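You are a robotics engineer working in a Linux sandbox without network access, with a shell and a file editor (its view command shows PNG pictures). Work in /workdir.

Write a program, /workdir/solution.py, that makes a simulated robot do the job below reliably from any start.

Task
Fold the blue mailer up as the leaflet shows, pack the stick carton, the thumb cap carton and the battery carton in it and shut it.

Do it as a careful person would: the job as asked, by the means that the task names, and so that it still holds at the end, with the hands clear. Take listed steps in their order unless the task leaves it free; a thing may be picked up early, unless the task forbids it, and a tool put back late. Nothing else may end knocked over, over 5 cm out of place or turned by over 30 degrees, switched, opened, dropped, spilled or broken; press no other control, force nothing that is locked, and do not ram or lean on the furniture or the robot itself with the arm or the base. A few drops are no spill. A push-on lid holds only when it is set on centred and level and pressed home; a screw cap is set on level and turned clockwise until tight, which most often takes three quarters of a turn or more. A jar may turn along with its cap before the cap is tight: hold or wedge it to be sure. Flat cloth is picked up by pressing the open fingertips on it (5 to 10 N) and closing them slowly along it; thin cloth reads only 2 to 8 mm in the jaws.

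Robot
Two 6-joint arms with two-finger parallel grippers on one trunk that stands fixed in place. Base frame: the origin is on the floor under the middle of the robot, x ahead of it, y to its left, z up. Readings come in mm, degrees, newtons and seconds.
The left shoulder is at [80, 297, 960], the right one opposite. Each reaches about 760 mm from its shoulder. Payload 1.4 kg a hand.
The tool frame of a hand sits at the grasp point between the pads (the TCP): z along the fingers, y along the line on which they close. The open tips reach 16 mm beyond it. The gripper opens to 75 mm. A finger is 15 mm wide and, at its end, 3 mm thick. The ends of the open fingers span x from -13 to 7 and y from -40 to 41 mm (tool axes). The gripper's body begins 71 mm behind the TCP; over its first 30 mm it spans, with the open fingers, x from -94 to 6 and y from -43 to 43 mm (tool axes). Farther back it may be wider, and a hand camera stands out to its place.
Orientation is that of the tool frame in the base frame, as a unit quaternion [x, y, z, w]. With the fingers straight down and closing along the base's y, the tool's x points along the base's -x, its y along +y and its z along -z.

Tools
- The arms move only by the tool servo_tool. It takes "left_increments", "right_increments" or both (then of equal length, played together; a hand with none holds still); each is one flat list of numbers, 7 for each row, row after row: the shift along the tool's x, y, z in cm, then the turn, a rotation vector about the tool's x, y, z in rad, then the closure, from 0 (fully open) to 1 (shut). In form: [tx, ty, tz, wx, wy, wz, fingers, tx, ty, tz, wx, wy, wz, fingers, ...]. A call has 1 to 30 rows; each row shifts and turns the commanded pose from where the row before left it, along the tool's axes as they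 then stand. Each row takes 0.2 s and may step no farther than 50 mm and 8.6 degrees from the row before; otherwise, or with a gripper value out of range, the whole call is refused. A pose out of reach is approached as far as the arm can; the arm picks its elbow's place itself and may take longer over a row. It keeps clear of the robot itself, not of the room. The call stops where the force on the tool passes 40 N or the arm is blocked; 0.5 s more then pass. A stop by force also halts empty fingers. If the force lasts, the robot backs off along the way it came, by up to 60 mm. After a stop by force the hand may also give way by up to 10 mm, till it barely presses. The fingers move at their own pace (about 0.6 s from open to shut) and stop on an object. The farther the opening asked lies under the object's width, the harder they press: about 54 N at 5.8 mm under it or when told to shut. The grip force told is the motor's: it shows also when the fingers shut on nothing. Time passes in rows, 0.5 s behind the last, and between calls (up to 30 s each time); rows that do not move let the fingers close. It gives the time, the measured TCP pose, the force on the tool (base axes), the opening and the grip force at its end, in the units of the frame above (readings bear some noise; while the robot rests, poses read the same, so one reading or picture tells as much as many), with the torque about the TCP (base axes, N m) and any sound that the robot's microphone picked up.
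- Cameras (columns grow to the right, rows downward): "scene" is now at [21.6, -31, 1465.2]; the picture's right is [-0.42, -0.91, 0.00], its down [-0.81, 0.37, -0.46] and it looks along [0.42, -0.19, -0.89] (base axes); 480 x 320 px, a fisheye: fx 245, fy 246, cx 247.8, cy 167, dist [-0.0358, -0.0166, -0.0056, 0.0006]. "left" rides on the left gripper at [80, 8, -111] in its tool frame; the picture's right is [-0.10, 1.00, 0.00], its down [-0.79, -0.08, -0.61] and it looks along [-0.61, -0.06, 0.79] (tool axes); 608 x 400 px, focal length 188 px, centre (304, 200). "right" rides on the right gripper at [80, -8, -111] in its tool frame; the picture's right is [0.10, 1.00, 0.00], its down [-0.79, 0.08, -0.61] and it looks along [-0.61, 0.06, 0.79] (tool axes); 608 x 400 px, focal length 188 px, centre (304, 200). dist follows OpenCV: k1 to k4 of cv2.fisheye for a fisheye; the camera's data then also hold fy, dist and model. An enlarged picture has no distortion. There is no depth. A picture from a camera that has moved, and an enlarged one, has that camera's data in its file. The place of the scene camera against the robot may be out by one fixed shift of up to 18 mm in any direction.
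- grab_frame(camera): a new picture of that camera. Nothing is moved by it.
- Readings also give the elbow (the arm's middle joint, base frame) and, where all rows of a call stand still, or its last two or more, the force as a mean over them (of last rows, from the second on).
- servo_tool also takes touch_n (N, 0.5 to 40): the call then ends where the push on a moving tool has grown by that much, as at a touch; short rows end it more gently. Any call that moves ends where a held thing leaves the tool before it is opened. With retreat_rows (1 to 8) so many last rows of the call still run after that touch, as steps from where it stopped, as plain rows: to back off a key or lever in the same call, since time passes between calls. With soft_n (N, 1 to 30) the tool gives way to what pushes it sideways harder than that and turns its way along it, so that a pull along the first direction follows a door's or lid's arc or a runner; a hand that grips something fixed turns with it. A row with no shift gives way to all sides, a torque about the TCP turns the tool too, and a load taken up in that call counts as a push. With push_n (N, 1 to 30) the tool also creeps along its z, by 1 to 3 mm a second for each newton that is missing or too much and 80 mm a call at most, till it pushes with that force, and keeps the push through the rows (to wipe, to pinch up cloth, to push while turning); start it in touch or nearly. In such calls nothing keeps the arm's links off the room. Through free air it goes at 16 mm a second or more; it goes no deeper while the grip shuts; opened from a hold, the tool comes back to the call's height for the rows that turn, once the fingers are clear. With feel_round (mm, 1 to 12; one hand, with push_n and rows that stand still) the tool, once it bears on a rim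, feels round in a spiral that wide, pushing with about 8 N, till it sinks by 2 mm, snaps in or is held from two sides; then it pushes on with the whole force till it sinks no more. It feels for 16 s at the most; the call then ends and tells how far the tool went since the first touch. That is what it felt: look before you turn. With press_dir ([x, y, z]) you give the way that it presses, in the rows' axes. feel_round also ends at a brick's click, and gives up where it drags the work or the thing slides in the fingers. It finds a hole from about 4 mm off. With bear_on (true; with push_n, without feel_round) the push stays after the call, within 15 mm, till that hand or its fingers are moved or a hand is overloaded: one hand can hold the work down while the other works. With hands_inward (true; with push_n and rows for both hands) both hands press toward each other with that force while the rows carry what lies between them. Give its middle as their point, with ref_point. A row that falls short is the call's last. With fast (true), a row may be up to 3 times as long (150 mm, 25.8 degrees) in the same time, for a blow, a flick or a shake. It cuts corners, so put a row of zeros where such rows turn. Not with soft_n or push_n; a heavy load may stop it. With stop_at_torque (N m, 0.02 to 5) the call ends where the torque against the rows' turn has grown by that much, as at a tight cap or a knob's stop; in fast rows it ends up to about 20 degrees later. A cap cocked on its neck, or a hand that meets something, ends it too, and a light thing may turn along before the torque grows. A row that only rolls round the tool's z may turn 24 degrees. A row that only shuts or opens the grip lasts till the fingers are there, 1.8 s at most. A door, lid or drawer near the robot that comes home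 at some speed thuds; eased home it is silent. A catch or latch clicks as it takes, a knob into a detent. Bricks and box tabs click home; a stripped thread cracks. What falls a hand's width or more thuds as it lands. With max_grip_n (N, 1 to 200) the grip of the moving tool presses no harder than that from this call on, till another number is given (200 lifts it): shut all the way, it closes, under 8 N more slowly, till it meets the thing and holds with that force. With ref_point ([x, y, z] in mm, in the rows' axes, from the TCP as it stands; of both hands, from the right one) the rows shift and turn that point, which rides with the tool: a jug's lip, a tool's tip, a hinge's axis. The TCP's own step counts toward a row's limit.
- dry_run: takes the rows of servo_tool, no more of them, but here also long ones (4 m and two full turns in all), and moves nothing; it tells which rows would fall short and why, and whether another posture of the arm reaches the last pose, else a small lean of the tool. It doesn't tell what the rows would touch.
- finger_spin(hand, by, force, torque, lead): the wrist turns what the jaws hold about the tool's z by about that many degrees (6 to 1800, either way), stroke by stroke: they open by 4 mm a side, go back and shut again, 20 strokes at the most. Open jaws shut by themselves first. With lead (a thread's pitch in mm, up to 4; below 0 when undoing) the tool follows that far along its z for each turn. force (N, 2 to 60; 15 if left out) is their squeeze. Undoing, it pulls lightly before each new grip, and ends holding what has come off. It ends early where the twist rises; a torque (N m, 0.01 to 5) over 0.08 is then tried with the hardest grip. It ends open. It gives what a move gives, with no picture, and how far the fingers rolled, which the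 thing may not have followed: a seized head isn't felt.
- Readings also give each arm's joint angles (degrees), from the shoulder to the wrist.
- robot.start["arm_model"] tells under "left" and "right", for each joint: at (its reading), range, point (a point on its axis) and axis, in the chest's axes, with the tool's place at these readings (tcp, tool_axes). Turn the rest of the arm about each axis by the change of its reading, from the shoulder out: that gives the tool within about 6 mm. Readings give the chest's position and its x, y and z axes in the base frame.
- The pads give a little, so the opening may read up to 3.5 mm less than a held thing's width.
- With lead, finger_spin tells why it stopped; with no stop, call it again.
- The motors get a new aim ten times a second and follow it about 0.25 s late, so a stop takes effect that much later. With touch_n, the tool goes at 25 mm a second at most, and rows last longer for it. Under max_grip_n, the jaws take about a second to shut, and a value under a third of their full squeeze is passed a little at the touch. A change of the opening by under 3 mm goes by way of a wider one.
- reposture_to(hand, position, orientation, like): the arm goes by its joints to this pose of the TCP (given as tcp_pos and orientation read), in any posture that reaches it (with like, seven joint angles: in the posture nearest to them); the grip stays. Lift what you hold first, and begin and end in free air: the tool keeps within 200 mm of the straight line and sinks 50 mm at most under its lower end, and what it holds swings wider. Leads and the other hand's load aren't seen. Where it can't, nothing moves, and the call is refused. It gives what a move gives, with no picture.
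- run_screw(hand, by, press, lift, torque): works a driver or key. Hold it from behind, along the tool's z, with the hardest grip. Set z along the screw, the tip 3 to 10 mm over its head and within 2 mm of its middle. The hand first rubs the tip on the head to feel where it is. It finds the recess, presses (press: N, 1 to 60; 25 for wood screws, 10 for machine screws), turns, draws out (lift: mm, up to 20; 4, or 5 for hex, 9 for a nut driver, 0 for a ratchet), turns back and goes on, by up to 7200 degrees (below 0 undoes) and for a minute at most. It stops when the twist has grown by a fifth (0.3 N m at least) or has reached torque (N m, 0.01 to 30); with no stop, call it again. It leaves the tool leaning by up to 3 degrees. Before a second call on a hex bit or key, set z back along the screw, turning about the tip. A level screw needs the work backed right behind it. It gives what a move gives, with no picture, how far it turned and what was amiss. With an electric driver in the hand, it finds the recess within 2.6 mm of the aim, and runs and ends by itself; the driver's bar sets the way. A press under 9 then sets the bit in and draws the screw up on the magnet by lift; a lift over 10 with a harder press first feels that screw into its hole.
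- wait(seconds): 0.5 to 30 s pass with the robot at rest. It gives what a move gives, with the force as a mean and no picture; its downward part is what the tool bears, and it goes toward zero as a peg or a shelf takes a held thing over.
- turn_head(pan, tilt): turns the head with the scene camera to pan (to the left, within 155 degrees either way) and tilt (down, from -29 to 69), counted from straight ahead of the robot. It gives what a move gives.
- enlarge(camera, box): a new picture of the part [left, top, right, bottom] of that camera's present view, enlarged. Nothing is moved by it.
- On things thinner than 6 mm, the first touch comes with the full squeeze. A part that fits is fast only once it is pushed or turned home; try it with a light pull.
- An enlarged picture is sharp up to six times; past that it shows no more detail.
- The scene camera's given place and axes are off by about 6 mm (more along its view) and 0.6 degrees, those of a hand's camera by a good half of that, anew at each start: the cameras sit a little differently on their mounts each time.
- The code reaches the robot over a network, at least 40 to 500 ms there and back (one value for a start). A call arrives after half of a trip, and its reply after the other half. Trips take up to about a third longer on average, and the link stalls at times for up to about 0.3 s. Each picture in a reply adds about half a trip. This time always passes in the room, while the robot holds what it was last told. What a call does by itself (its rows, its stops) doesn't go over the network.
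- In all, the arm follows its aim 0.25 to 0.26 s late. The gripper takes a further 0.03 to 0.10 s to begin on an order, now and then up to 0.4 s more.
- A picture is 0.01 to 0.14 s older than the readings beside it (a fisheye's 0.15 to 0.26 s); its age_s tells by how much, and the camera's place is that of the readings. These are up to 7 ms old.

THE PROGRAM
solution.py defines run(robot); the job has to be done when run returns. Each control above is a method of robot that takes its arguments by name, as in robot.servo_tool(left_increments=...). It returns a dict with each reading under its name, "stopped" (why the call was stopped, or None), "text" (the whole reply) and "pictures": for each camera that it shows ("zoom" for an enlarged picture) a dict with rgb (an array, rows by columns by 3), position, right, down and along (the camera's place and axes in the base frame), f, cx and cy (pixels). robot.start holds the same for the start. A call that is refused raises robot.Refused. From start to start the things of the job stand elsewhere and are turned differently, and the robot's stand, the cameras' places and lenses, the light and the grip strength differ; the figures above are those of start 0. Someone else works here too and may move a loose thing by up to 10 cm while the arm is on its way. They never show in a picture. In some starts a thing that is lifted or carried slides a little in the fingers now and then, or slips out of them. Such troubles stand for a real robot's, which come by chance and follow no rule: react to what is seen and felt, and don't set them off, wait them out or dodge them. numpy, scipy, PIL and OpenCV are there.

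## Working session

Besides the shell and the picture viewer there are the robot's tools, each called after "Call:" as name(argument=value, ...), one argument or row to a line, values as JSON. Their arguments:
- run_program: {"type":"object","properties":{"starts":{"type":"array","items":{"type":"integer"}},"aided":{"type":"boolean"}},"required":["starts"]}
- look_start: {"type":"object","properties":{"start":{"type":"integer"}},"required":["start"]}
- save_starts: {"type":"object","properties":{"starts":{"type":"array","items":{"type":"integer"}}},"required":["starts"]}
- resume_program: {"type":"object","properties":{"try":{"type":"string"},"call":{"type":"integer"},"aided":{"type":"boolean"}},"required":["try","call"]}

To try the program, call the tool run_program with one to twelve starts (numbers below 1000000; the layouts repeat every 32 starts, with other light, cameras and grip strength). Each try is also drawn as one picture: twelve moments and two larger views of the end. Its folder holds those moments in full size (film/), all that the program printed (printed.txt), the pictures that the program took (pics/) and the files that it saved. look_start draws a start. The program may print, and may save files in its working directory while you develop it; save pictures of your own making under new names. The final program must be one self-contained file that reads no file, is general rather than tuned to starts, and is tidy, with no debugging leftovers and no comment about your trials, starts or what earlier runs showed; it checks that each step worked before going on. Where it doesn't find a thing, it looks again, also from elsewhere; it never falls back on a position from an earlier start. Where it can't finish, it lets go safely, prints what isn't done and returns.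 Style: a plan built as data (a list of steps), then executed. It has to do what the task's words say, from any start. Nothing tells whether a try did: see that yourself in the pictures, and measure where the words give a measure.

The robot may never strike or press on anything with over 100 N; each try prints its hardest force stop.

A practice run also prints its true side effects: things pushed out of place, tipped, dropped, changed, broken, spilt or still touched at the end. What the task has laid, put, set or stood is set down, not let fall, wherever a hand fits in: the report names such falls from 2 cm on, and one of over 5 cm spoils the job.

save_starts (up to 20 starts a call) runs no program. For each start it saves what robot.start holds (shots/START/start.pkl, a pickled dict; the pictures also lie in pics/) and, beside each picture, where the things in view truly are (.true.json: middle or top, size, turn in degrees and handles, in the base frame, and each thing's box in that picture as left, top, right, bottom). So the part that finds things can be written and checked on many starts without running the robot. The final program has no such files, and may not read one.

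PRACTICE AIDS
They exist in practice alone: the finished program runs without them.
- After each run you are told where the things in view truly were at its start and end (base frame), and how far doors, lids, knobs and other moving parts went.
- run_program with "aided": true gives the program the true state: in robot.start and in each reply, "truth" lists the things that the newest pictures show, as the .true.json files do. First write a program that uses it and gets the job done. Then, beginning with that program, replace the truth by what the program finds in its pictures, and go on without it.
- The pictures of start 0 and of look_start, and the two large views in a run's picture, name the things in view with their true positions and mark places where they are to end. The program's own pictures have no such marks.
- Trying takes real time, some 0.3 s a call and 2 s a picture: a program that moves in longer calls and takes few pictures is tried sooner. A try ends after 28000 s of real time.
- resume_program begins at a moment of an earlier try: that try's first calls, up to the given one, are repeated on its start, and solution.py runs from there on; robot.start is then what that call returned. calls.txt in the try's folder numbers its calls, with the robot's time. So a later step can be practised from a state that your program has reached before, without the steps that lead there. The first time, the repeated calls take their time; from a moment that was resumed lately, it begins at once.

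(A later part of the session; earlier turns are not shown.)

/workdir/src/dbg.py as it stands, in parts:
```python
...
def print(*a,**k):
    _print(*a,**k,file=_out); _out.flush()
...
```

```bash
cd /workdir; cat src/p5_flat.py src/dbg.py mk.sh; cat lay.txt
```

```text
# ---------------------------------------------------- looking and laying out

def flat_station(job):
    return job.station(372, 50, 62, 205)


def tilt_station(job):
    return job.station(352, 60, -20, 205)


def front_station(job):
    return job.station(392, 50, 55, 205)


def work_station(job):
    return job.station(392, 15, 55, 150)


def survey(job):
    job.together(Hand.parking)
    job.body.face(3, 62)
    job.look_at_blank()
    job.table.measure(job.body.picture("scene"))


def calibrate_hands(job, outlooks):
    """Let each hand's camera see the blank from several poses."""
    for hand in job.hands:
        for pose in outlooks:
            aim = outlook(hand.arm, job.box, *pose)
            if aim:
                hand.go(hand.reach([aim, aim]))
                sight_blank(job.body, hand.arm, job.box)
        hand.park()
    job.home = np.mean([hand.arm.tool.p - hand.arm.reading.p for hand in job.hands], axis=0)


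def calibrated(job):
    """The blank has stayed where it was, and both hands have seen it."""
    before = job.box
    job.look_at_blank()
    if not job.is_at(before, 3, 1):
        for hand in job.hands:
            hand.arm.sightings = [seen for seen in hand.arm.sightings if seen[0] is not before]
        return False
    return all(sum(seen[0] is before for seen in hand.arm.sightings) >= 2 for hand in job.hands)


def slide_blank(job):
    """Press a fingertip of each hand on the blank, and slide and turn it toward its place, stroke by stroke."""
    goal = flat_station(job)
    for _ in range(7):
        if job.is_at(goal, 12, 3):
            return
        start = job.box
        end = start.toward(goal, min(1, 50 / (abs(turn_of(goal.R @ start.R.T)[2]) + 1e-6)))
        middle = start.toward(end, 0.5)

        def touching(hand, share, force=0, up=0, pull=0):
            spot = middle.inverse()(middle((0, 30, BOARD)) - 100 * hand.side * Y)
            point, way = start.toward(end, share)(spot) + up * Z, end(spot) - start(spot)
            out = (point - shoulder(hand.name)) * (1, 1, 0)
            R = tool_axes(lean(heading(out), np.interp(np.linalg.norm(out), (300, 650), (5, 42))), -out)
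            push = pull * way / max(10, np.linalg.norm(way)) - force * Z
            return Aim(Frame(point, R) @ Frame(-HEEL), 0, push, HEEL)

        job.together(lambda hand: hand.reach([touching(hand, 0, up=70), touching(hand, 0, up=12)])
                     + [touching(hand, 0, 1).slowly()] + [touching(hand, 0, 7)] * 2)
        job.together(lambda hand: [touching(hand, share, 7, pull=3) for share in np.linspace(0, 1, 8)]
                     + [touching(hand, 1, 7, pull=3), touching(hand, 1, 7), touching(hand, 1)], step=12)
        job.together(lambda hand: [touching(hand, 1, up=10), touching(hand, 1, up=70)])
        job.together(Hand.parking)
        job.box = end
        job.look_at_blank()


# ----------------------------------------------------------------- cartons

PAD = vec(0, 0, 9)
CARTON_GRIP = 20
BEDS = (vec(-33, 2, 3), vec(32, 2, 3), vec(0, 2, 20))


def distance(point):
    return np.linalg.norm((point - shoulder("right"))[:2])


def carton_grip(frame, pitch, opening=0, up=0):
    """The fingers across a carton, the hand leaning by pitch toward the carton's +x end."""
    return Aim(frame @ Frame((0, 0, 12 + up), turned(ALONG, y=pitch)) @ Frame(-PAD), opening, touch=PAD)


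def pitches(arm, frame, up):
    """The leans at which the arm reaches a carton that lies so, and can raise it."""
    return [pitch for pitch in (*range(-10, 45, 5), 44, 47)
            if arm.margin([carton_grip(frame, pitch), carton_grip(frame, pitch, up=up)]) > 5]


def grips(arm, frame):
    """The ways of taking a carton that lies so: by which of its ends the hand stands, and its lean."""
    return [(end, pitch) for end in (0, 180) for pitch in pitches(arm, frame @ Frame(R=turn(Z * end)), 50)]


def choose_grip(takes, puts):
    """The best pair of a way of taking and a lean for setting down; they may differ a little."""
    options = [(3 * abs(put - pitch) + abs(pitch - 20), end, pitch, put) for end, pitch in takes for put in puts
               if abs(put - pitch) <= 17]
    return min(options)[1:] if options else None


def pick_up(job, carton, end, pitch):
    hand = job.right

    def grip(opening, up=0):
        return carton_grip(carton.frame @ Frame(R=turn(Z * end)), pitch, opening, up)

    wide = carton.size[1] + 26
    hand.go(hand.reach([grip(wide, 50)] * 2), grip=FULL_GRIP)
    look_again(job, carton)
    hand.go([grip(wide, 25), grip(wide).slowly(8)])
    hand.go([grip(0)] * 6 + [grip(0, 40).slowly(15)], grip=CARTON_GRIP)
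    check_held(hand, carton)


def look_again(job, carton):
    """See with the hand's camera that the carton still lies where it did."""
    seen = carton.fit(job.body.picture("right"), carton.frame.p)
    if seen is None or np.linalg.norm(seen.p - carton.frame.p) > 15:
        raise Failed(f"the {carton.name} is not where it was")
    carton.frame = level_frame(*seen.p, heading(carton.frame.R[:, 0])
                               + wrap(heading(seen.R[:, 0]) - heading(carton.frame.R[:, 0]), 180))


def check_held(hand, carton):
    if abs(hand.arm.opening - carton.size[1]) > 6:
        raise Failed(f"the {carton.name} is not in the fingers")


def work_area(job):
    """The cells of the table that the blank or a low hand will pass over."""
    stations = [job.box, flat_station(job), tilt_station(job)]
    area = job.table.under_blank([a.toward(b, share) for a, b in zip(stations, stations[1:])
                                  for share in np.linspace(0, 1, 30)])
    for station in (tilt_station(job), front_station(job), work_station(job)):
        job.table.fill(area, station([(0, -110, 0), (340, -110, 0), (340, 62, 0), (0, 62, 0)]))
    return cv2.dilate(area, cv2.getStructuringElement(cv2.MORPH_ELLIPSE, (7, 7)))


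def overlaps(job, area, carton, frame, grown=(0, 0)):
    return job.table.sample(area, frame(carton.footprint(grown))).any()


def under_others(job, carton):
    area = np.zeros(job.table.SHAPE, np.uint8)
    for other in job.cartons:
        if other is not carton and other not in job.packed:
            job.table.fill(area, other.frame(other.outline((6, 6))))
    return area


def carry_aside(job, carton, within=np.inf):
    """Carry a carton to the nearest place out of the work's way; False if there is none to be reached."""
    hand, table = job.right, job.table
    takes, taken, barred = grips(hand.arm, carton.frame), under_others(job, carton), job.work_area | 1 - table.top
    spots = [vec(x, y, table.height) for x in np.arange(table.front + 40, 720, 6)
             for y in np.arange(table.right + 24, table.right + 200, 12)]
    for place in (level_frame(*spot, 180) for spot in sorted(spots, key=distance) if distance(spot) < within):
        if takes and not overlaps(job, barred, carton, place) and not overlaps(job, taken, carton, place, (0, 16)):
            choice = choose_grip(takes, pitches(hand.arm, place, 45))
            if choice:
                break
    else:
        return False
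    end, pitch, put = choice
    pick_up(job, carton, end, pitch)
    hand.go(hand.reach([carton_grip(place, put, up=45)]))
    check_held(hand, carton)
    down, wide = carton_grip(place, put, up=carton.size[0] / 2 * sin(abs(put - pitch))), carton.size[1] + 14
    hand.go([down.shifted(Z * 10), down.slowly(), down.shifted(STILL, -Z)])
    hand.go([down.opened(wide)] * 3 + [carton_grip(place, put, wide, 50)], grip=FULL_GRIP)
    carton.frame = place
    return True


def draw_near(job, carton, mailer):
    """Press a fingertip on a carton that lies too far off to be gripped, and slide it nearer; False if not."""
    hand, start = job.right, carton.frame
    out = heading(start.p - shoulder("right"))
    barred = under_others(job, carton) | mailer | 1 - job.table.top
    shifts = [length * vec(cos(out + aside), sin(out + aside), 0) for length in range(-50, -160, -15)
              for aside in (0, 15, -15, 30, -30, 45, 60)]
    for shift in shifts:
        if grips(hand.arm, Frame(start.p + 0.75 * shift, start.R)) and not any(
                overlaps(job, barred, carton, Frame(start.p + share * shift, start.R)) for share in (0.4, 0.7, 1)):
            break
    else:
        return False

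    def touching(tilt, share=0.0, force=0, up=0):
        R = tool_axes(lean(out, tilt), lean(out - 90, 90))
        point = carton.frame.p + 10 * unit(shift) + share * shift + Z * (carton.size[2] + up)
        return Aim(Frame(point, R) @ Frame(-TIP), 0, force * (0.4 * unit(shift) * (share > 0) - Z))

    tilt = next((tilt for tilt in range(30, 64, 3) if hand.arm.margin([touching(tilt), touching(tilt, up=40)]) > 4), 0)
    if not tilt:
        return False
    hand.go(hand.reach([touching(tilt, up=40)] * 2))
    look_again(job, carton)
    hand.go([touching(tilt, up=10), touching(tilt).slowly(), touching(tilt, 0, 4)]
            + [touching(tilt, share, 4).slowly(10) for share in (0.05, 1)]
            + [touching(tilt, 1)] * 2 + [touching(tilt, 1, up=50)])
    return True


def find_cartons(job):
    """The cartons that are not packed yet, as they lie now, the nearest first."""
    job.right.park()
    cartons = [carton for carton in job.cartons if carton not in job.packed]
    for carton in cartons:
        job.look_for(carton)
    return sorted(cartons, key=lambda carton: distance(carton.frame.p))


def clear_cartons(job):
    """Move the cartons that are in the work's way to the side of the table."""
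    job.work_area = work_area(job)
    core = cv2.erode(job.work_area, np.ones((5, 5)))
    for _ in range(6):
        cartons = find_cartons(job)
        misplaced = [carton for carton in cartons if overlaps(job, core, carton, carton.frame)]
        if not misplaced:
            return
        blank = job.table.under_blank([job.box])
        if not (sum(carry_aside(job, carton) for carton in misplaced)
                or any(draw_near(job, carton, blank) for carton in misplaced if not grips(job.right.arm, carton.frame))
                or any(carry_aside(job, carton, distance(carton.frame.p) - 10) for carton in cartons)):
            break
    raise Failed("there is no room for the cartons")


def pack(job, bed):
    """Set the nearest carton down on a bed in the box, and see that it lies there."""
    hand = job.right
    for _ in range(4):
        carton = find_cartons(job)[0]
        job.look()
        place, height = job.box @ Frame(bed), 92 - bed[2]
        takes = grips(hand.arm, carton.frame)
        choice = choose_grip(takes, [pitch for pitch in pitches(hand.arm, place, height) if 15 <= pitch <= 30])
        if choice:
            break
        box = np.zeros(job.table.SHAPE, np.uint8)
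        job.table.fill(box, job.box([(-110, -70, 0), (110, -70, 0), (110, 70, 0), (-110, 70, 0)]))
        if not (carry_aside(job, carton) or draw_near(job, carton, box)):
            break
    if not choice:
        raise Failed(f"the {carton.name} is out of reach")
    end, pitch, put = choice
    pick_up(job, carton, end, pitch)
    over = carton_grip(place, put, up=height)
    beside = over.shifted(job.box.R @ vec(150, -10, 0))
    hand.go(hand.reach([beside, over]))
    check_held(hand, carton)
    down, wide = carton_grip(place, put, up=2), carton.size[1] + 7
    hand.go([down.shifted(Z * 15).slowly(12), down.slowly()])
    hand.go([down.opened(wide)] * 3 + [over.opened(wide).slowly(12), beside.opened(wide)], grip=FULL_GRIP)
    hand.park()
    seen = carton.fit(job.body.close_up(place.p, 130), place.p)
    if seen is None or (np.abs(job.box.inverse()(carton.corners(seen))[:, :2]) > (74, 52)).any():
        raise Failed(f"the {carton.name} is not on its bed")
    job.packed.append(carton)




# ================================================================== DEBUG
import pickle,base64,sys,zlib,types,copy,traceback,time as _time
np.set_printoptions(precision=0,suppress=True,linewidth=170)
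_m=types.ModuleType('solmod'); sys.modules['solmod']=_m
for _k,_v in list(globals().items()):
    if isinstance(_v,type) and _v.__module__==Frame.__module__ and _v is not Frame: _v.__module__='solmod'; setattr(_m,_k,_v)
Frame.__module__='solmod'; _m.Frame=Frame
_out=open('log.txt','w'); _print=print
def print(*a,**k):
    _print(*a,**k,file=_out); _out.flush()
STATE=None; FIRST=None; STOP=None; LOUD=0; TRIES=None; EXTRA=None
def short(n): return ''.join(w[0] for w in n.split()).upper().replace('BM','')
CODE={'FW':'front','BW':'back','L':'lid','TF':'tuck'}
for _s in('left','right'):
    for _c,_n in(('FE','front ear'),('BE','back ear'),('OW','wall'),('WT','top'),('IW','inner'),('LW','wing')): CODE[_s[0].upper()+_c]=f'{_s} {_n}'
NAME={v:k for k,v in CODE.items()}; KNOWN={}; LAST={}
def tthing(name): return KNOWN.get(name)
def tangles(full=False):
    o=[]
    for n,t in sorted(KNOWN.items()):
        if 'now' in t and (abs(t['now']-LAST.get(n,0))>3 or full and abs(t['now'])>3): o.append(f"{short(n)}={t['now']:.0f}"); LAST[n]=t['now']
    t=tthing('blue mailer')
    return (f"M({t['centre'][0]:.0f},{t['centre'][1]:.0f},{t['yaw']+90:.0f})"+(f" t{t['tilt']:.0f}" if t['tilt']>2 else '')+' ' if t else '')+' '.join(o)
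class Spy:
    def __init__(s,r): s.r=r; s.start=r.start; s.n=0; s.see(r.start)
    def see(s,r): KNOWN.update({t['name']:t for t in r.get('truth') or []})
    def __getattr__(s,k):
        def f(**kw):
            s.n+=1; r=getattr(s.r,k)(**kw)
            for l in r.get('text','').splitlines():
                if k in('servo_tool','wait') and not l.startswith(('left_','right_','chest','head','time','stops so')) and 'joints allow' not in l and l.strip(): print('   >>',s.n,l[:120])
            s.see(r); return r
        return f
class _P(pickle.Pickler):
    def persistent_id(s,o):
        if isinstance(o,Spy): return 'spy'
        if isinstance(o,Hold): return [k for k,v in globals().items() if v is o][0]
class _U(pickle.Unpickler):
    def persistent_load(s,p): return SPY if p=='spy' else globals()[p]
def save_state(job,i):
    import io
    b=job.body; keep=b.reply,b.wide; b.reply=None
    if b.wide: b.wide=copy.copy(b.wide); b.wide.rgb=np.zeros(b.wide.rgb.shape,np.uint8); b.wide.blue=None
    f=io.BytesIO(); _P(f).dump((job,SPY.n,i,DBG)); b.reply,b.wide=keep
    open(f'st_{i}.pkl','wb').write(zlib.compress(f.getvalue()))
DBG={'off':np.zeros(3)}
def box_err(job):
    t=tthing('blue mailer')
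    if not t: return ''
    e=(job.box.p-DBG['off']-t['centre'])@job.box.R
    return f"e({e[0]:.0f},{e[1]:.0f},{wrap(heading(job.box.R[:,0])-t['yaw']):.0f})"
_look=Job.look
def look(job,doubts=(),*a,**k):
    r=_look(job,doubts,*a,**k)
    tr={CODE.get(short(n)):t['now'] for n,t in KNOWN.items() if 'now' in t}
    if LOUD>=1: print('    look',SPY.n,box_err(job),' '.join(f"{NAME[n]}={job.angles[n]:.0f}/{tr.get(n,np.nan):.0f}" for n in dict(doubts)),f'mis{job.misfit if hasattr(job,"misfit") else r:.0f}')
    return r
Job.look=look
_blank=Job.look_at_blank
def look_at_blank(job):
    _blank(job); t=tthing('blue mailer')
    if t: DBG['off']=job.box.p-t['centre']
Job.look_at_blank=look_at_blank
_go=Hand.go
_recover=recover
def recover(job):
    e=sys.exc_info()
    if e[1]: print('  ! failed',SPY.n,str(e[1])[:90],[f'{f.name}:{f.lineno}' for f in traceback.extract_tb(e[2])[1:] if f.name not in('<lambda>','go','move','look')][:3],tangles())
    _recover(job)
def run(robot):
    global SPY,ATTEMPTS
    import io
    SPY=Spy(robot); first=0; t0=_time.time()
    if TRIES: ATTEMPTS=TRIES
    if STATE:
        job,SPY.n,first,d=min((_U(io.BytesIO(zlib.decompress(base64.b64decode(s)))).load() for s in STATE),key=lambda s:sum(np.linalg.norm(a.reading.p-robot.start[h+'_tcp_pos']) for h,a in s[0].body.arms.items()))
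        DBG.update(d); job.body.reply=robot.start
        if FIRST is not None: first=FIRST
    else: job=Job(SPY)
    SPY.job=job
    if EXTRA: return EXTRA(job)
    for i,step in list(enumerate(make_plan(job)))[first:STOP]:
        save_state(job,i); chk=step.check
        def check():
            ok=chk()
            if not ok: print('  ! check',SPY.n,tangles())
            return ok
        step.check=check
        reason=perform(job,step)
        if LOUD or reason: print(f'{i} {step.name[:26]} c{SPY.n} {_time.time()-t0:.0f}s',reason or '',tangles())
        if reason: _print(i,step.name,reason); return
    _print('END'); save_state(job,i+1); print('END',SPY.n,f'{_time.time()-t0:.0f}s',tangles(True))
SPLIT={}
def go(h,aims,*a,**k):
    f=sys._getframe(1).f_code.co_name; n=SPLIT.get(f)
    if not n: return _go3(h,f,aims,*a,**k)
    for i in range(0,len(aims),n): _go3(h,f,aims[i:i+n],*a,pic=True,**k)
def _go3(h,f,*a,pic=False,**k):
    _go(h,*a,**k)
    if pic or LOUD>=3 and h.job.box and f not in('park','release','calibrate_hands'): h.job.body.close_up((h.job.box((0,20,50))+h.arm.tool.p)/2,170); h.job.body.wait(0.5)
    if LOUD>=2 and h.job.box: print(f'      {SPY.n} {h.name[0]} {f}',h.job.box.inverse()(h.arm.aim.tool(h.arm.aim.touch))*(h.side,1,1) if pic else '',h.miss(),'F',h.arm.force@h.job.box.R*(h.side,1,1),f'w{h.arm.opening:.1f}',tangles())
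Hand.go=go
#!/bin/bash
# mk.sh "LOUD=2;STOP=6" [run_dir_glob step]...
cd /workdir; cat src/p[0-9]* src/dbg.py > solution.py; echo "$1" >> solution.py
[ -n "$X" ] && cat $X >> solution.py
shift
if [ -n "$1" ]; then python3 - "$@" <<'P'
import sys,base64,pickle,glob,zlib,io
class Any:
    def __init__(s,*a,**k): pass
class U(pickle.Unpickler):
    def persistent_load(s,p): return None
    def find_class(s,m,n): return Any if m=='solmod' else super().find_class(m,n)
S=[]
for g,n in zip(sys.argv[1::2],sys.argv[2::2]):
  for d in sorted(glob.glob(f'runs/{g}*' if '_' not in g else f'runs/{g}')):
    try: b=open(f'{d}/st_{n}.pkl','rb').read()
    except OSError: continue
    S.append(base64.b64encode(b)); print('resume',d,'call',U(io.BytesIO(zlib.decompress(b))).load()[1])
open('solution.py','a').write(f"\nSTATE={S!r}\n")
P
fi
python3 -m py_compile solution.py
 0 tab x274..870 y-248..566 M(409,176,-29) s(423,-62)r434 t(695,-47)r684 b(540,-68)r533
 1 tab x232..718 y-164..604 M(354,169,1) s(537,-88)r522 t(358,-127)r345 b(449,-27)r475
 2 tab x322..930 y-278..454 M(444,132,18) s(403,-184)r362 t(689,-179)r641 b(508,-178)r464
 3 tab x230..742 y-238..560 M(429,134,5) s(584,-113)r556 t(436,-159)r402 b(299,-177)r269
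 4 tab x336..934 y-192..618 M(454,231,14) s(505,-78)r497 t(641,-45)r634 b(654,36)r682
 5 tab x276..852 y-232..582 M(400,146,8) s(622,-54)r613 t(446,-167)r408 b(380,-129)r363
 6 tab x246..746 y-230..592 M(380,134,-1) s(285,-150)r270 t(395,-153)r366 b(471,-156)r435
 7 tab x282..846 y-198..602 M(468,223,-5) s(353,-16)r408 t(478,-85)r470 b(350,-105)r349
 8 tab x232..804 y-180..636 M(392,200,15) s(519,-66)r515 t(406,-134)r384 b(323,-88)r338
 9 tab x324..926 y-192..622 M(460,208,12) s(478,-94)r466 t(622,16)r645 b(579,-106)r554
10 tab x280..810 y-112..648 M(397,264,26) s(379,35)r463 t(607,49)r649 b(585,-53)r580
11 tab x282..948 y-336..564 M(407,59,7) s(381,-243)r326 t(583,-174)r538 b(354,-139)r335
12 tab x282..794 y-230..574 M(430,195,-23) s(386,-99)r383 t(559,-161)r518 b(500,-63)r500
13 tab x274..884 y-180..642 M(452,245,-25) s(478,10)r520 t(450,-126)r427 b(645,-27)r646
14 tab x278..894 y-240..546 M(451,189,-33) s(427,-62)r437 t(353,-97)r356 b(432,-161)r397
15 tab x280..876 y-236..450 M(458,152,-15) s(353,-136)r336 t(496,-109)r476 b(601,-137)r565
16 tab x344..948 y-294..506 M(449,59,28) s(658,-178)r610 t(534,-217)r481 b(453,-211)r403
17 tab x330..924 y-132..648 M(455,277,7) s(624,29)r653 t(682,-84)r658 b(593,-79)r577
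18 tab x372..948 y-118..648 M(490,212,14) s(467,-56)r475 t(732,42)r754 b(740,-56)r722
19 tab x238..948 y-352..586 M(413,85,175) s(335,-257)r278 t(460,-231)r406 b(562,-211)r510
20 tab x246..752 y-166..564 M(371,124,13) s(353,-146)r331 t(280,-86)r307 b(537,-58)r535
21 tab x184..778 y-198..608 M(283,149,2) s(270,-143)r262 t(556,-120)r528 b(453,-123)r431
22 tab x204..928 y-268..648 M(283,29,13) s(381,-243)r326 t(538,-124)r509 b(522,-219)r469
23 tab x342..948 y-284..506 M(428,58,-4) s(598,-206)r546 t(719,-97)r690 b(499,-183)r454
24 tab x320..922 y-286..356 M(421,73,4) s(550,-221)r496 t(675,-197)r624 b(584,-152)r544
25 tab x306..924 y-230..596 M(384,150,4) s(513,-55)r515 t(320,-68)r348 b(527,-133)r496
26 tab x246..822 y-226..592 M(402,146,30) s(298,-127)r294 t(564,-124)r534 b(399,-92)r398
27 tab x284..756 y-124..648 M(427,248,-19) s(460,25)r515 t(567,18)r598 b(610,-68)r597
28 tab x216..948 y-332..606 M(379,-10,-27) s(379,-297)r319 t(402,-218)r352 b(288,-263)r231
29 tab x196..796 y-264..564 M(348,96,12) s(420,-203)r373 t(547,-184)r501 b(276,-207)r235
30 tab x294..892 y-140..648 M(437,244,-9) s(326,-33)r377 t(558,-14)r574 b(427,-78)r429
31 tab x180..758 y-182..644 M(361,218,-28) s(321,-131)r311 t(407,-24)r443 b(492,-64)r492
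```

```bash
cd /workdir; grep -n "^def " dev/xlib.py | tail -70; ls runs | tail -20; cat runs/093*/log.txt | tail -60
```

```text
233:def catch(j):
238:def bforce(phi,k=1,N=0):
242:def HW(j): return lambda F=(0,0,0),dz=0: j.aim((58,116,3+dz),turn(X*1.5)@turn(Y*30)@tool_axes(-Z,X),75,F,(7,37.5,16))
243:def tilt1(j):
250:def PT(j,phi,t,F=(0,0,0),g=0):
254:def tilt2(j):
263:def place(j,goal):
268:def G(j,s,g=0,F=0,dz=0,roll=0,Fy=0,x=-66): return j.aim((x,-51.5,50+dz),turn(Y*(-40-roll))@tool_axes(-Z,-X),g,(0,Fy,-F),TIP,s)
269:def back_push(j,s,top,a0=65,wait=8):
280:def ear(j,s,e,top=155):
294:def roll(j,s):
311:def back_push(j,s,top,a0=65,wait=8):
322:def ear(j,s,e,top=155,wall=86):
336:def recatch(j,s,a0=40):
340:def W(j,s,g=0,F=0,dz=0,roll=0): return j.aim((84.8,-3,38+dz),turn(Y*roll)@turn(X*20)@tool_axes(-Z,-Y),g,(0,0,-F),TIP,s)
341:def roll(j,s,H,up=35):
360:def ear(j,s,e,top=155,wall=86):
374:def HS(j,s): return lambda F=(0,0,0),dz=0: j.aim((158,0,3+dz),turn(Y*38)@tool_axes(-Z,X),70,F,(6,0,15),s)
375:def overfold(j,wait=15):
388:def chain_aims(j,s):
397:def curl(j,s):
404:def E(j,s,wall,g=0,F=0,back=0,dz=0,roll=0):
407:def roll(j,s,H,up=28):
421:def grasp(j,s,F=12):
423:def ungrasp(j,s):
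425:def W(j,s,g=0,F=0,dz=0,roll=0): return j.aim((84.8,-3,38+dz),turn(Y*roll)@turn(X*30)@tool_axes(-Z,-Y),g,(0,0,-F),TIP,s)
426:def roll(j,s,H,up=28):
433:def lock(j,s):
442:def lock(j,s):
450:def hinge(p,axis,a): return Frame(p,turn(axis*a))@Frame(-vec(p))
451:def lid_frame(bw,lid): return hinge((0,51.5,1.5),X,bw)@hinge((0,122.3,1.5),X,lid)
452:def WG(j,s,bw,lid,a,g=0,back=0,F=0):
455:def wings(j):
464:def WG(j,s,bw,lid,a,g=0,back=0,F=0):
467:def wings(j):
476:def HT(j,s): return lambda F=(0,0,0),dz=0: j.aim((87+dz*.5,5,74+dz),turn(Y*42)@tool_axes(-Z,X),60,F,(-2,0,15),s)
477:def tuck_aim(j,s,bw,lid,a,F=0,gap=0,r=48):
482:def tuck(j,s=-1):
495:def WG(j,s,bw,lid,a,g=0,back=0,F=0):
498:def wings(j,top=44):
505:def letgo(j,top=44):
511:def LP(j,s,l,F=(0,0,0),gap=0,r=58,x=10,bw=90): return j.aim(lid_frame(bw,l)((x,122.3+r,-gap-np.interp(l,(30,90),(2.5,0)))),turn(X*np.interp(l,(30,70),(-8,0)))@turn(Y*30)@tool_axes(-Z,X),0,F,(6,0,16),s)
512:def lid_down(j,top=44):
521:def HT(j,s): return lambda F=(0,0,0),dz=0: j.aim((86,12,74+dz),turn(Y*30)@turn(X*25)@tool_axes(-Z,-Y),0,F,(4,-2,16),s)
522:def over_edge(a,fw=84):
526:def TQ(j,s,lid,a,F=0,gap=0,r=54,T=0):
530:def tuck(j,s=1):
544:def HT(j,s,g=13,t=52): return lambda F=(0,0,0),dz=0: j.aim((85.5+dz*.3,-12,74+dz),turn(Y*t)@turn(X*25)@tool_axes(-Z,-Y),g,F,(7,g/2+1,16),s)
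545:def lid_down(j,top=47):
556:def tuck(j,s=-1):
570:def HT(j,s,t=24): return lambda F=(0,0,0),dz=0: j.aim((84+dz*.3,-20,74+dz),turn(Y*t)@turn(X*22)@tool_axes(-Z,-Y),0,F,(7,0,16),s)
571:def land(j,h,H,F,mask=(1,1,0)):
577:def lid_down(j,top=47):
589:def TQ(j,s,lid,a,F=0,gap=0,r=54,T=0):
593:def tuck_frame(lid,a): return lid_frame(90,lid)@hinge((0,221.9,1.5),X,a)
594:def TK(j,s,lid,a,g=0,back=0,F=0):
597:def tuck_fold(j,s):
604:def WV(j,s,a,F=0,gap=0,out=0,hold=False):
610:def wing(j,s,top=160):
617:def CV(j,s,l,a,g=None,F=0,up=0,on='tuck',tilt=None,r=66):
622:def shut(j,s):
631:def G2(j,s,g=0,F=0,dz=0): return G(j,s,g,F,dz+4,roll=13)
632:def grasp2(j,s,F=18):
634:def ungrasp2(j,s):
636:def WV(j,s,a,F=0,gap=0,out=0,hold=False):
642:def CV(j,s,l,a,g=None,F=0,up=0,on='tuck',tilt=None,r=66):
647:def CV(j,s,l,a,g=None,F=0,up=0,on='mid',tilt=None,r=66,P=0):
652:def shut(j,s):
663:def HT(j,s,t=24): return lambda F=(0,0,0),dz=0: j.aim((83+dz*.4,-22,74+dz),turn(Y*t)@turn(X*22)@tool_axes(-Z,-Y),0,F,(7,0,16),s)
664:def CV(j,s,l,a,g=None,F=0,up=0,on='mid',tilt=None,r=68,P=0):
077_start63
078_start11
079_start11
079_start14
079_start21
079_start4
080_start11
081_start11
082_start21
083_start21
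084_start21
085_start21
086_start21
087_start21
088_start21
089_start21
090_start21
091_start21
092_start21
093_start21
      170 l bear_down  [ 0. -1. -5.] F [-1.  2. 10.] w2.1 M(390,12,0) BW=91 FW=92 LBE=90 LFE=97 RFE=49
      174 r roll_side [260. -13.  10.] [-0. -0. -0.] F [1. 0. 1.] w0.0 M(384,11,2) t12 BW=77 LBE=87
      177 r roll_side [205.  -8.  12.] [ 8.  3. -3.] F [ 4.  1. -1.] w0.0 M(389,30,3) t12 ROW=3
      180 l roll_side [85. 22. 40.] [14.  5.  3.] F [ 4. -0.  4.] w2.1 M(394,30,1) BW=91 LBE=92 RIW=4 RWT=4
      183 l roll_side [85. 22. 40.] [15.  2. -5.] F [ 5. -0. 14.] w2.3 M(394,29,1) 
    look 184 e(0,0,-0) ROW=3/3 mis0
      187 r roll_side [186.  -3.  68.] [ 2.  1. -1.] F [ 2.  3. -2.] w0.0 M(394,29,1) FW=80 RIW=14 ROW=17 RWT=29
      190 r roll_side [121.  -3. 106.] [-1. -4. -2.] F [ 1.  0. -2.] w0.0 M(394,29,1) RBE=80 RFE=54 RIW=0 RWT=37
      193 r roll_side [100.  -3. 109.] [-1. -3. -3.] F [1. 0. 1.] w59.5 M(394,29,1) ROW=3
      196 r roll_side [90. -0. 52.] [-5. -8. -4.] F [ 1. -3.  0.] w59.5 M(394,29,1) FW=76
      199 r roll_side [90. -0. 38.] [-13.  -6.   3.] F [ 1. -2.  2.] w49.4 M(394,28,1) RBE=92 RFE=62
      202 r roll_side [90. -0. 22.] [-15.  -3.  -1.] F [ 2. -2.  2.] w33.8 M(395,28,1) RBE=80
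      205 r roll_side [90. -0. 12.] [-4. -6. -5.] F [ 1. -1.  1.] w33.8 M(395,28,1) RBE=72 RFE=43
      206 r lock_side  [-4.  1.  0.] F [-2.  1. -1.] w13.0 M(395,28,1) RFE=49
      207 r lock_side  [  8. -16.  -7.] F [ 1. -3. 20.] w0.0 M(395,28,1) RFE=32
      208 r lock_side  [1. 0. 0.] F [ 1.  0. -2.] w25.0 M(395,27,1) RFE=49
   >> 209 the right forearm leant on something, up to 10 N
   >> 209 stopped in row 23 (left hand): the arm was blocked; the commanded pose is now the measured one
  ! failed 209 stopped in row 23 (left hand): the arm was blocked; the commanded pose is now the measured ['roll_side:1462', 'lock_side:1477', '_go3:1764'] M(399,27,0) 
      210 r back_off  [-0.  2.  4.] F [-1.  0. -3.] w14.0 M(398,27,1) 
      211 r park  [-3.  4.  2.] F [0. 3. 1.] w0.0 M(397,26,1) 
14 roll the right wall over c211 174s stopped in row 23 (left hand): the arm was blocked; the commanded pose is now the measured one M(397,26,1) 
```

```bash
cd /workdir; sed -n 386,450p dev/xlib.py; ls runs/093*/pics | head -50; cat runs/092*/log.txt | tail -50
```

```text
    j.move(left=[P(a,(a-90)/10) for a in range(150,89,-10)]+[P(90,gap=13)]); tstat(j,'free','left')
    j.move(left=[G(j,1,30).slowly(12)]+[G(j,1,g) for g in (20,10,0,0,0)]+[G(j,1,0,12)]); tstat(j,'pinch','left'); unpress(j,'right',HS(j,1))
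def chain_aims(j,s):
    u=lambda a:vec(cos(a),0,sin(a))
    RR=lambda t:turn(Y*t)@turn(X*np.interp(t,(0,50),(30,25)))@tool_axes(-Z,-Y)
    def U(p,t,g=0,F=(0,0,0)): return j.aim(vec(p)-3*Y,RR(t),g,F,(0,g/2,16),s)
    def K(al,rho,r,t,g=0,F=1.5):
        be=al+rho; p=vec(88.2,0,1.5)+71.1*u(al)+6.8*u(al+rho/2)+r*u(be)+5*u(be-90)
        return U(p,t,g,F*u(be+90))
    def V(t,g,z,F=(-3,0,-2),close=None): return j.aim((89.7,0,z),RR(t),g if close is None else close,F,(0,-g/2,16),s)
    return U,K,V
def curl(j,s):
    b=j.body; h=hand_of(s); o=hand_of(-s); mv=lambda w,**k:j.move(**{h:w},**k); U,K,V=chain_aims(j,s); H=lambda *a,**k:G(j,s,*a,**k)
    j.move(**{o:[H(),H(dz=28,roll=3).slowly(8)],h:b.swing(h,U((275,-10,70),55))}); tstat(j,'lifted',o)
    mv([U((265,-10,16),55),U((260,-10,10),55).slowly(),U((205,-5,12),55).slowly(8)])
    j.move(**{o:[H(dz=5).slowly(8),H().slowly(),H(0,12)]})
    mv([K(8,35,45,55),K(20,42,45,55),K(38,50,42,52),K(55,55,40,50)],step=12); stat(j,'55',h)
    mv([U((175,0,75),52),U((235,-10,55),55),U((255,-15,70),52),U((240,-25,170),45)],step=20); shot(j); stat(j,'curled',h)
def E(j,s,wall,g=0,F=0,back=0,dz=0,roll=0):
    W=turn(X*(wall-90)); R=turn(Y*-roll)@W@turn(X*42)@tool_axes(-Z,-Y)
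    return j.aim(vec(-85,51.5,1.5)+W@vec(0,-25,38)-back*R[:,2]+dz*Z,R,g,(0,0,-F),TIP,s)
def roll(j,s,H,up=28):
    b=j.body; h=hand_of(s); o=hand_of(-s); mv=lambda w,**k:j.move(**{h:w},**k); U,K,V=chain_aims(j,s)
    j.move(**{o:[H(),H(dz=up,roll=3).slowly(8)],h:b.swing(h,U((275,-10,70),55))}); shot(j,(130*s,0,30),150); tstat(j,'lifted',o)
    mv([U((265,-10,16),55),U((260,-10,10),55).slowly(),U((205,-5,12),55).slowly(8)])
    j.move(**{o:[H(dz=5).slowly(8),H().slowly(),H(F=14)]}); shot(j,(100*s,0,30),170); tstat(j,'lowered',o); j.box=true_blank(SPY.truth)
    mv([K(8,35,45,55),K(20,42,45,55),K(38,50,42,52),K(55,55,40,50),K(60,56,40,50,30),K(65,58,40,50,60),K(78,60,38,50,60),V(50,60,52),V(40,58,42),V(25,49,38)],step=12); shot(j,(70*s,0,50),120); tstat(j,'120',h)
    mv([V(10,38,28),V(3,34,22),V(0,34,12,(-1,0,-3))],step=12); tstat(j,'150',h); mark(j,f'prelock{s}')
    mv([V(0,g,14,(-1,0,-2)) for g in (26,18)]+[V(0,12,14,(0,0,-2),0)]*4,grip=11); tstat(j,'11',h)
    for g in (14,18,24):
        if b.arms[h].opening>9.6: mv([V(0,10,13,(0,0,-2),0)]*5,grip=g); tstat(j,g,h)
    mv([V(0,10,13,(0,0,-12),0)]*2); tstat(j,'lock',h)
    mv([V(0,10,13,(0,0,0),0)]*2+[V(0,10,13,(0,0,0),25)]*4+[V(0,10,100,(0,0,0),25)]); tstat(j,'up',h)
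    T=lambda z,F=0:j.aim((83.5,0,z),turn(Z*-25)@turn(Y*15)@tool_axes(-Z,X),0,(0,0,-F),TIP,s)
    mv([T(100),T(84),T(75,2).slowly(),T(75,18),T(75,18),T(75),T(110)],grip=200); shot(j,(70*s,0,50),120); tstat(j,'pressed',h)
def grasp(j,s,F=12):
    h=hand_of(-s); j.move(**{h:j.body.swing(h,G(j,s,40,dz=70))+[G(j,s,40,dz=35),G(j,s,40).slowly(10)]+[G(j,s,g) for g in(25,10,0,0,0)]+[G(j,s,0,F)]},grip=200); tstat(j,'grasp',h)
def ungrasp(j,s):
    h=hand_of(-s); j.move(**{h:[G(j,s),G(j,s)]+[G(j,s,30)]*3+[G(j,s,30,dz=70),G(j,s,30,dz=110).shifted(j.box.R@vec(-110*s,-20,0))]})
def W(j,s,g=0,F=0,dz=0,roll=0): return j.aim((84.8,-3,38+dz),turn(Y*roll)@turn(X*30)@tool_axes(-Z,-Y),g,(0,0,-F),TIP,s)
def roll(j,s,H,up=28):
    b=j.body; h=hand_of(s); o=hand_of(-s); mv=lambda w,**k:j.move(**{h:w},**k); U,K,V=chain_aims(j,s)
    j.move(**{o:[H(),H(dz=up,roll=3).slowly(8)],h:b.swing(h,U((275,-10,70),55))}); shot(j,(130*s,0,30),150); tstat(j,'lifted',o)
    mv([U((265,-10,16),55),U((260,-10,10),55).slowly(),U((205,-5,12),55).slowly(8)])
    j.move(**{o:[H(dz=5).slowly(8),H().slowly(),H(F=14)]}); shot(j,(100*s,0,30),170); tstat(j,'lowered',o); j.box=true_blank(SPY.truth)
    mv([K(8,35,45,55),K(20,42,45,55),K(38,50,42,52),K(55,55,40,50),K(60,56,40,50,30),K(65,58,40,50,60),K(78,60,38,50,60),V(50,60,52),V(40,58,42),V(25,49,38)],step=12); shot(j,(70*s,0,50),120); tstat(j,'120',h)
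    mv([V(10,38,28),V(3,34,22),V(0,34,12,(-1,0,-3))],step=12); tstat(j,'150',h)
def lock(j,s):
    b=j.body; h=hand_of(s); mv=lambda w,**k:j.move(**{h:w},**k); U,K,V=chain_aims(j,s)
    mv([V(0,g,14,(-1,0,-2)) for g in (26,18)]+[V(0,12,14,(0,0,-2),0)]*4,grip=14); tstat(j,'14',h)
    for g in (18,24):
        if b.arms[h].opening>9.6: mv([V(0,10,13,(0,0,-2),0)]*5,grip=g); tstat(j,g,h)
    mv([V(0,10,13,(0,0,0),0)]*2+[V(0,10,13,(0,0,0),25)]*4+[V(0,10,100,(0,0,0),25).shifted(j.box.R@Y*-25)]); tstat(j,'up',h)
    T=lambda z,F=0,y=-12:j.aim((84,y,z),turn(X*22)@turn(Y*10)@tool_axes(-Z,X),0,(0,0,-F),TIP,s)
    mv([T(100,y=-25),T(86),T(75,2).slowly(),T(75,18),T(75,18)],grip=200); stat(j,'press',h)
    mv([T(75),T(110)]); shot(j,(70*s,0,50),120); tstat(j,'pressed',h)
def lock(j,s):
    b=j.body; h=hand_of(s); mv=lambda w,**k:j.move(**{h:w},**k); U,K,V=chain_aims(j,s)
    mv([V(0,g,20,(-1,0,0)) for g in (26,18)]+[V(0,12,20,(0,0,0),0)]*5+[V(0,10,20,(0,0,0),13)]*3,grip=26); tstat(j,'hard',h)
    mv([V(0,10,24,(0,0,0),13)]+[V(0,10,24,(0,0,0),0)]*5+[V(0,10,z,(0,0,-F),0) for z,F in((22,5),(18,10),(14,14),(11,16),(10,16),(10,16))],grip=6); tstat(j,'slid',h)
    mv([V(0,10,13,(0,0,0),0)]+[V(0,10,13,(0,0,0),25)]*4+[V(0,10,100,(0,0,0),25).shifted(j.box.R@Y*-25)],grip=200); tstat(j,'up',h)
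    T=lambda z,F=0,y=-10:j.aim((84,y,z),turn(X*18)@turn(Y*10)@tool_axes(-Z,X),0,(0,0,-F),TIP,s)
    mv([T(100,y=-25),T(86),T(75,2).slowly(),T(75,27),T(75,27),T(75,27)]); stat(j,'press',h)
    mv([T(75),T(110)]); shot(j,(70*s,0,50),120); tstat(j,'pressed',h)
def hinge(p,axis,a): return Frame(p,turn(axis*a))@Frame(-vec(p))
210_zoom.json
210_zoom.png
214_zoom.json
214_zoom.png
217_zoom.json
217_zoom.png
220_zoom.json
220_zoom.png
223_zoom.json
223_zoom.png
225_zoom.json
225_zoom.png
228_zoom.json
228_zoom.png
231_zoom.json
231_zoom.png
234_zoom.json
234_zoom.png
237_zoom.json
237_zoom.png
240_zoom.json
240_zoom.png
243_zoom.json
243_zoom.png
246_zoom.json
246_zoom.png
      135 l bear_down  [ 3. -2. -2.] F [-1. -3. 15.] w2.6 M(386,11,0) FW=90 LFE=-4 RFE=-29
      138 r fold_ear  [ 0. 12.  8.] F [ 1. -1.  1.] w0.0 M(387,11,0) BW=46 RBE=138
      140 r fold_ear  [-1. -1. -1.] F [-1.  0. -2.] w0.0 M(387,11,0) RBE=80
    look 141 e(-0,3,1) RBE=82/80 BW=66/46 mis1205
9 fold the right back ear in c141 75s  M(387,11,0) 
      142 l bear_down  [ 0. -2. -2.] F [-2. -2. 14.] w2.6 M(387,11,0) 
      145 r fold_ear  [ -9. -15.   3.] F [ 1. -1.  1.] w0.0 M(387,11,0) BW=65 RFE=160
      147 r fold_ear  [1. 2. 1.] F [-0. -1. -0.] w0.0 M(387,11,0) RFE=93
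    look 148 e(-0,3,0) RFE=94/93 BW=66/65 mis1237
10 fold the right front ear i c148 149s  M(387,11,0) 
      149 r take  [-3. -4.  2.] F [ 2. -1.  6.] w2.6 M(388,12,0) RFE=25
      150 r bear_down  [ 0. -3. -0.] F [ 1. -1. 15.] w2.6 M(388,12,0) 
      151 l release  [ 0. -0.  0.] F [-1.  2. -1.] w24.7 M(388,12,0) LFE=-12
    look 152 e(1,3,1) BW=66/65 mis1206
      154 l fold_ear  [ 1. 11.  6.] F [ 3. -2.  3.] w0.0 M(388,12,0) BW=47 LBE=143
      156 l fold_ear  [ 0. -1. -0.] F [-1.  1. -1.] w0.0 M(389,12,0) LBE=83
    look 157 e(1,2,0) LBE=85/83 BW=65/47 mis1197
11 fold the left back ear in c157 249s  M(389,12,0) 
      158 r bear_down  [-0. -4. -0.] F [ 3. -4. 15.] w2.6 M(389,12,0) 
      160 l fold_ear  [ -7. -15.   3.] F [1. 1. 1.] w0.0 M(389,12,0) BW=64 LFE=167
      162 l fold_ear  [-2. -1. -1.] F [-1. -1. -2.] w0.0 M(389,12,0) LFE=97
    look 163 e(1,3,0) LFE=98/97 BW=66/64 mis1178
12 fold the left front ear in c163 306s  M(389,12,0) 
      164 r bear_down  [-0. -4.  0.] F [ 3. -4. 14.] w2.6 M(389,12,0) 
      165 l raise_back  [ 2. -2. -2.] F [-0.  0.  3.] w2.1 M(389,12,0) LBE=90
      166 l raise_back  [-0. -2. -2.] F [-1.  2.  4.] w2.1 M(390,12,0) BW=89
      167 l bear_down  [ 1. -5. -4.] F [-1. -0. 12.] w2.1 M(390,12,0) 
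      168 r release  [1. 0. 1.] F [ 0. -0. -2.] w24.7 M(390,12,0) RFE=49
    look 169 e(-0,1,-0) BW=90/90 FW=92/92 mis0
13 set the back wall upright c169 355s  M(390,12,0) 
      170 l bear_down  [ 0. -1. -5.] F [-0.  0. 10.] w2.1 M(390,12,0) 
      172 r roll_side  [ 8.  2. -4.] F [ 4.  1. -0.] w0.0 M(387,31,2) t11 BW=78
      173 l roll_side  [13.  1. -5.] F [ 5. -2. 14.] w2.1 M(392,27,0) BW=90 LBE=93 RIW=3 ROW=4 RWT=3
    look 174 e(1,-0,0) ROW=4/4 mis0
      176 r roll_side  [-8. 16. 14.] F [ 2. -1.  8.] w33.8 M(392,27,0) FW=84 RBE=100 RFE=84 RWT=71
      177 r lock_side  [-1.  8.  8.] F [-0.  0.  2.] w12.7 M(392,27,0) RBE=86 RFE=67
      178 r lock_side  [ 3. -1. -6.] F [-0.  0. 14.] w3.1 M(393,26,0) RFE=45
      179 r lock_side  [0. 2. 1.] F [ 1.  1. -1.] w25.2 M(393,26,0) FW=76 RBE=80 RFE=49
   >> 180 the right forearm leant on something, up to 4 N
      181 r lock_side  [-1. -2.  0.] F [-0.  0. -2.] w0.0 M(393,26,-1) RFE=18
  ! check 181 M(393,26,-1) 
14 roll the right wall over c181 443s its check failed M(393,26,-1) 
```

```bash
cd /workdir; cat mont.py; ls runs/093*/pics/*.png | wc -l; python3 mont.py m.png 3 0.8 $(ls runs/093*/pics/*zoom.png | head -9); python3 -c "
from PIL import Image; print(Image.open('m.png').size)"
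```

```text
import sys,cv2,numpy as np
def mont(files,out,cols,scale=1.0):
    ims=[cv2.imread(f) if isinstance(f,str) else f for f in files]
    ims=[cv2.resize(i,None,fx=scale,fy=scale,interpolation=cv2.INTER_AREA if scale<1 else cv2.INTER_CUBIC) for i in ims]
    h=max(i.shape[0] for i in ims);w=max(i.shape[1] for i in ims)
    rows=(len(ims)+cols-1)//cols
    M=np.zeros((rows*h,cols*w,3),np.uint8)
    for k,i in enumerate(ims):
        M[k//cols*h:k//cols*h+i.shape[0],k%cols*w:k%cols*w+i.shape[1]]=i
    cv2.imwrite(out,M)
if __name__=='__main__':
    mont(sys.argv[4:],sys.argv[1],int(sys.argv[2]),float(sys.argv[3]))
13
(1152, 1152)
```

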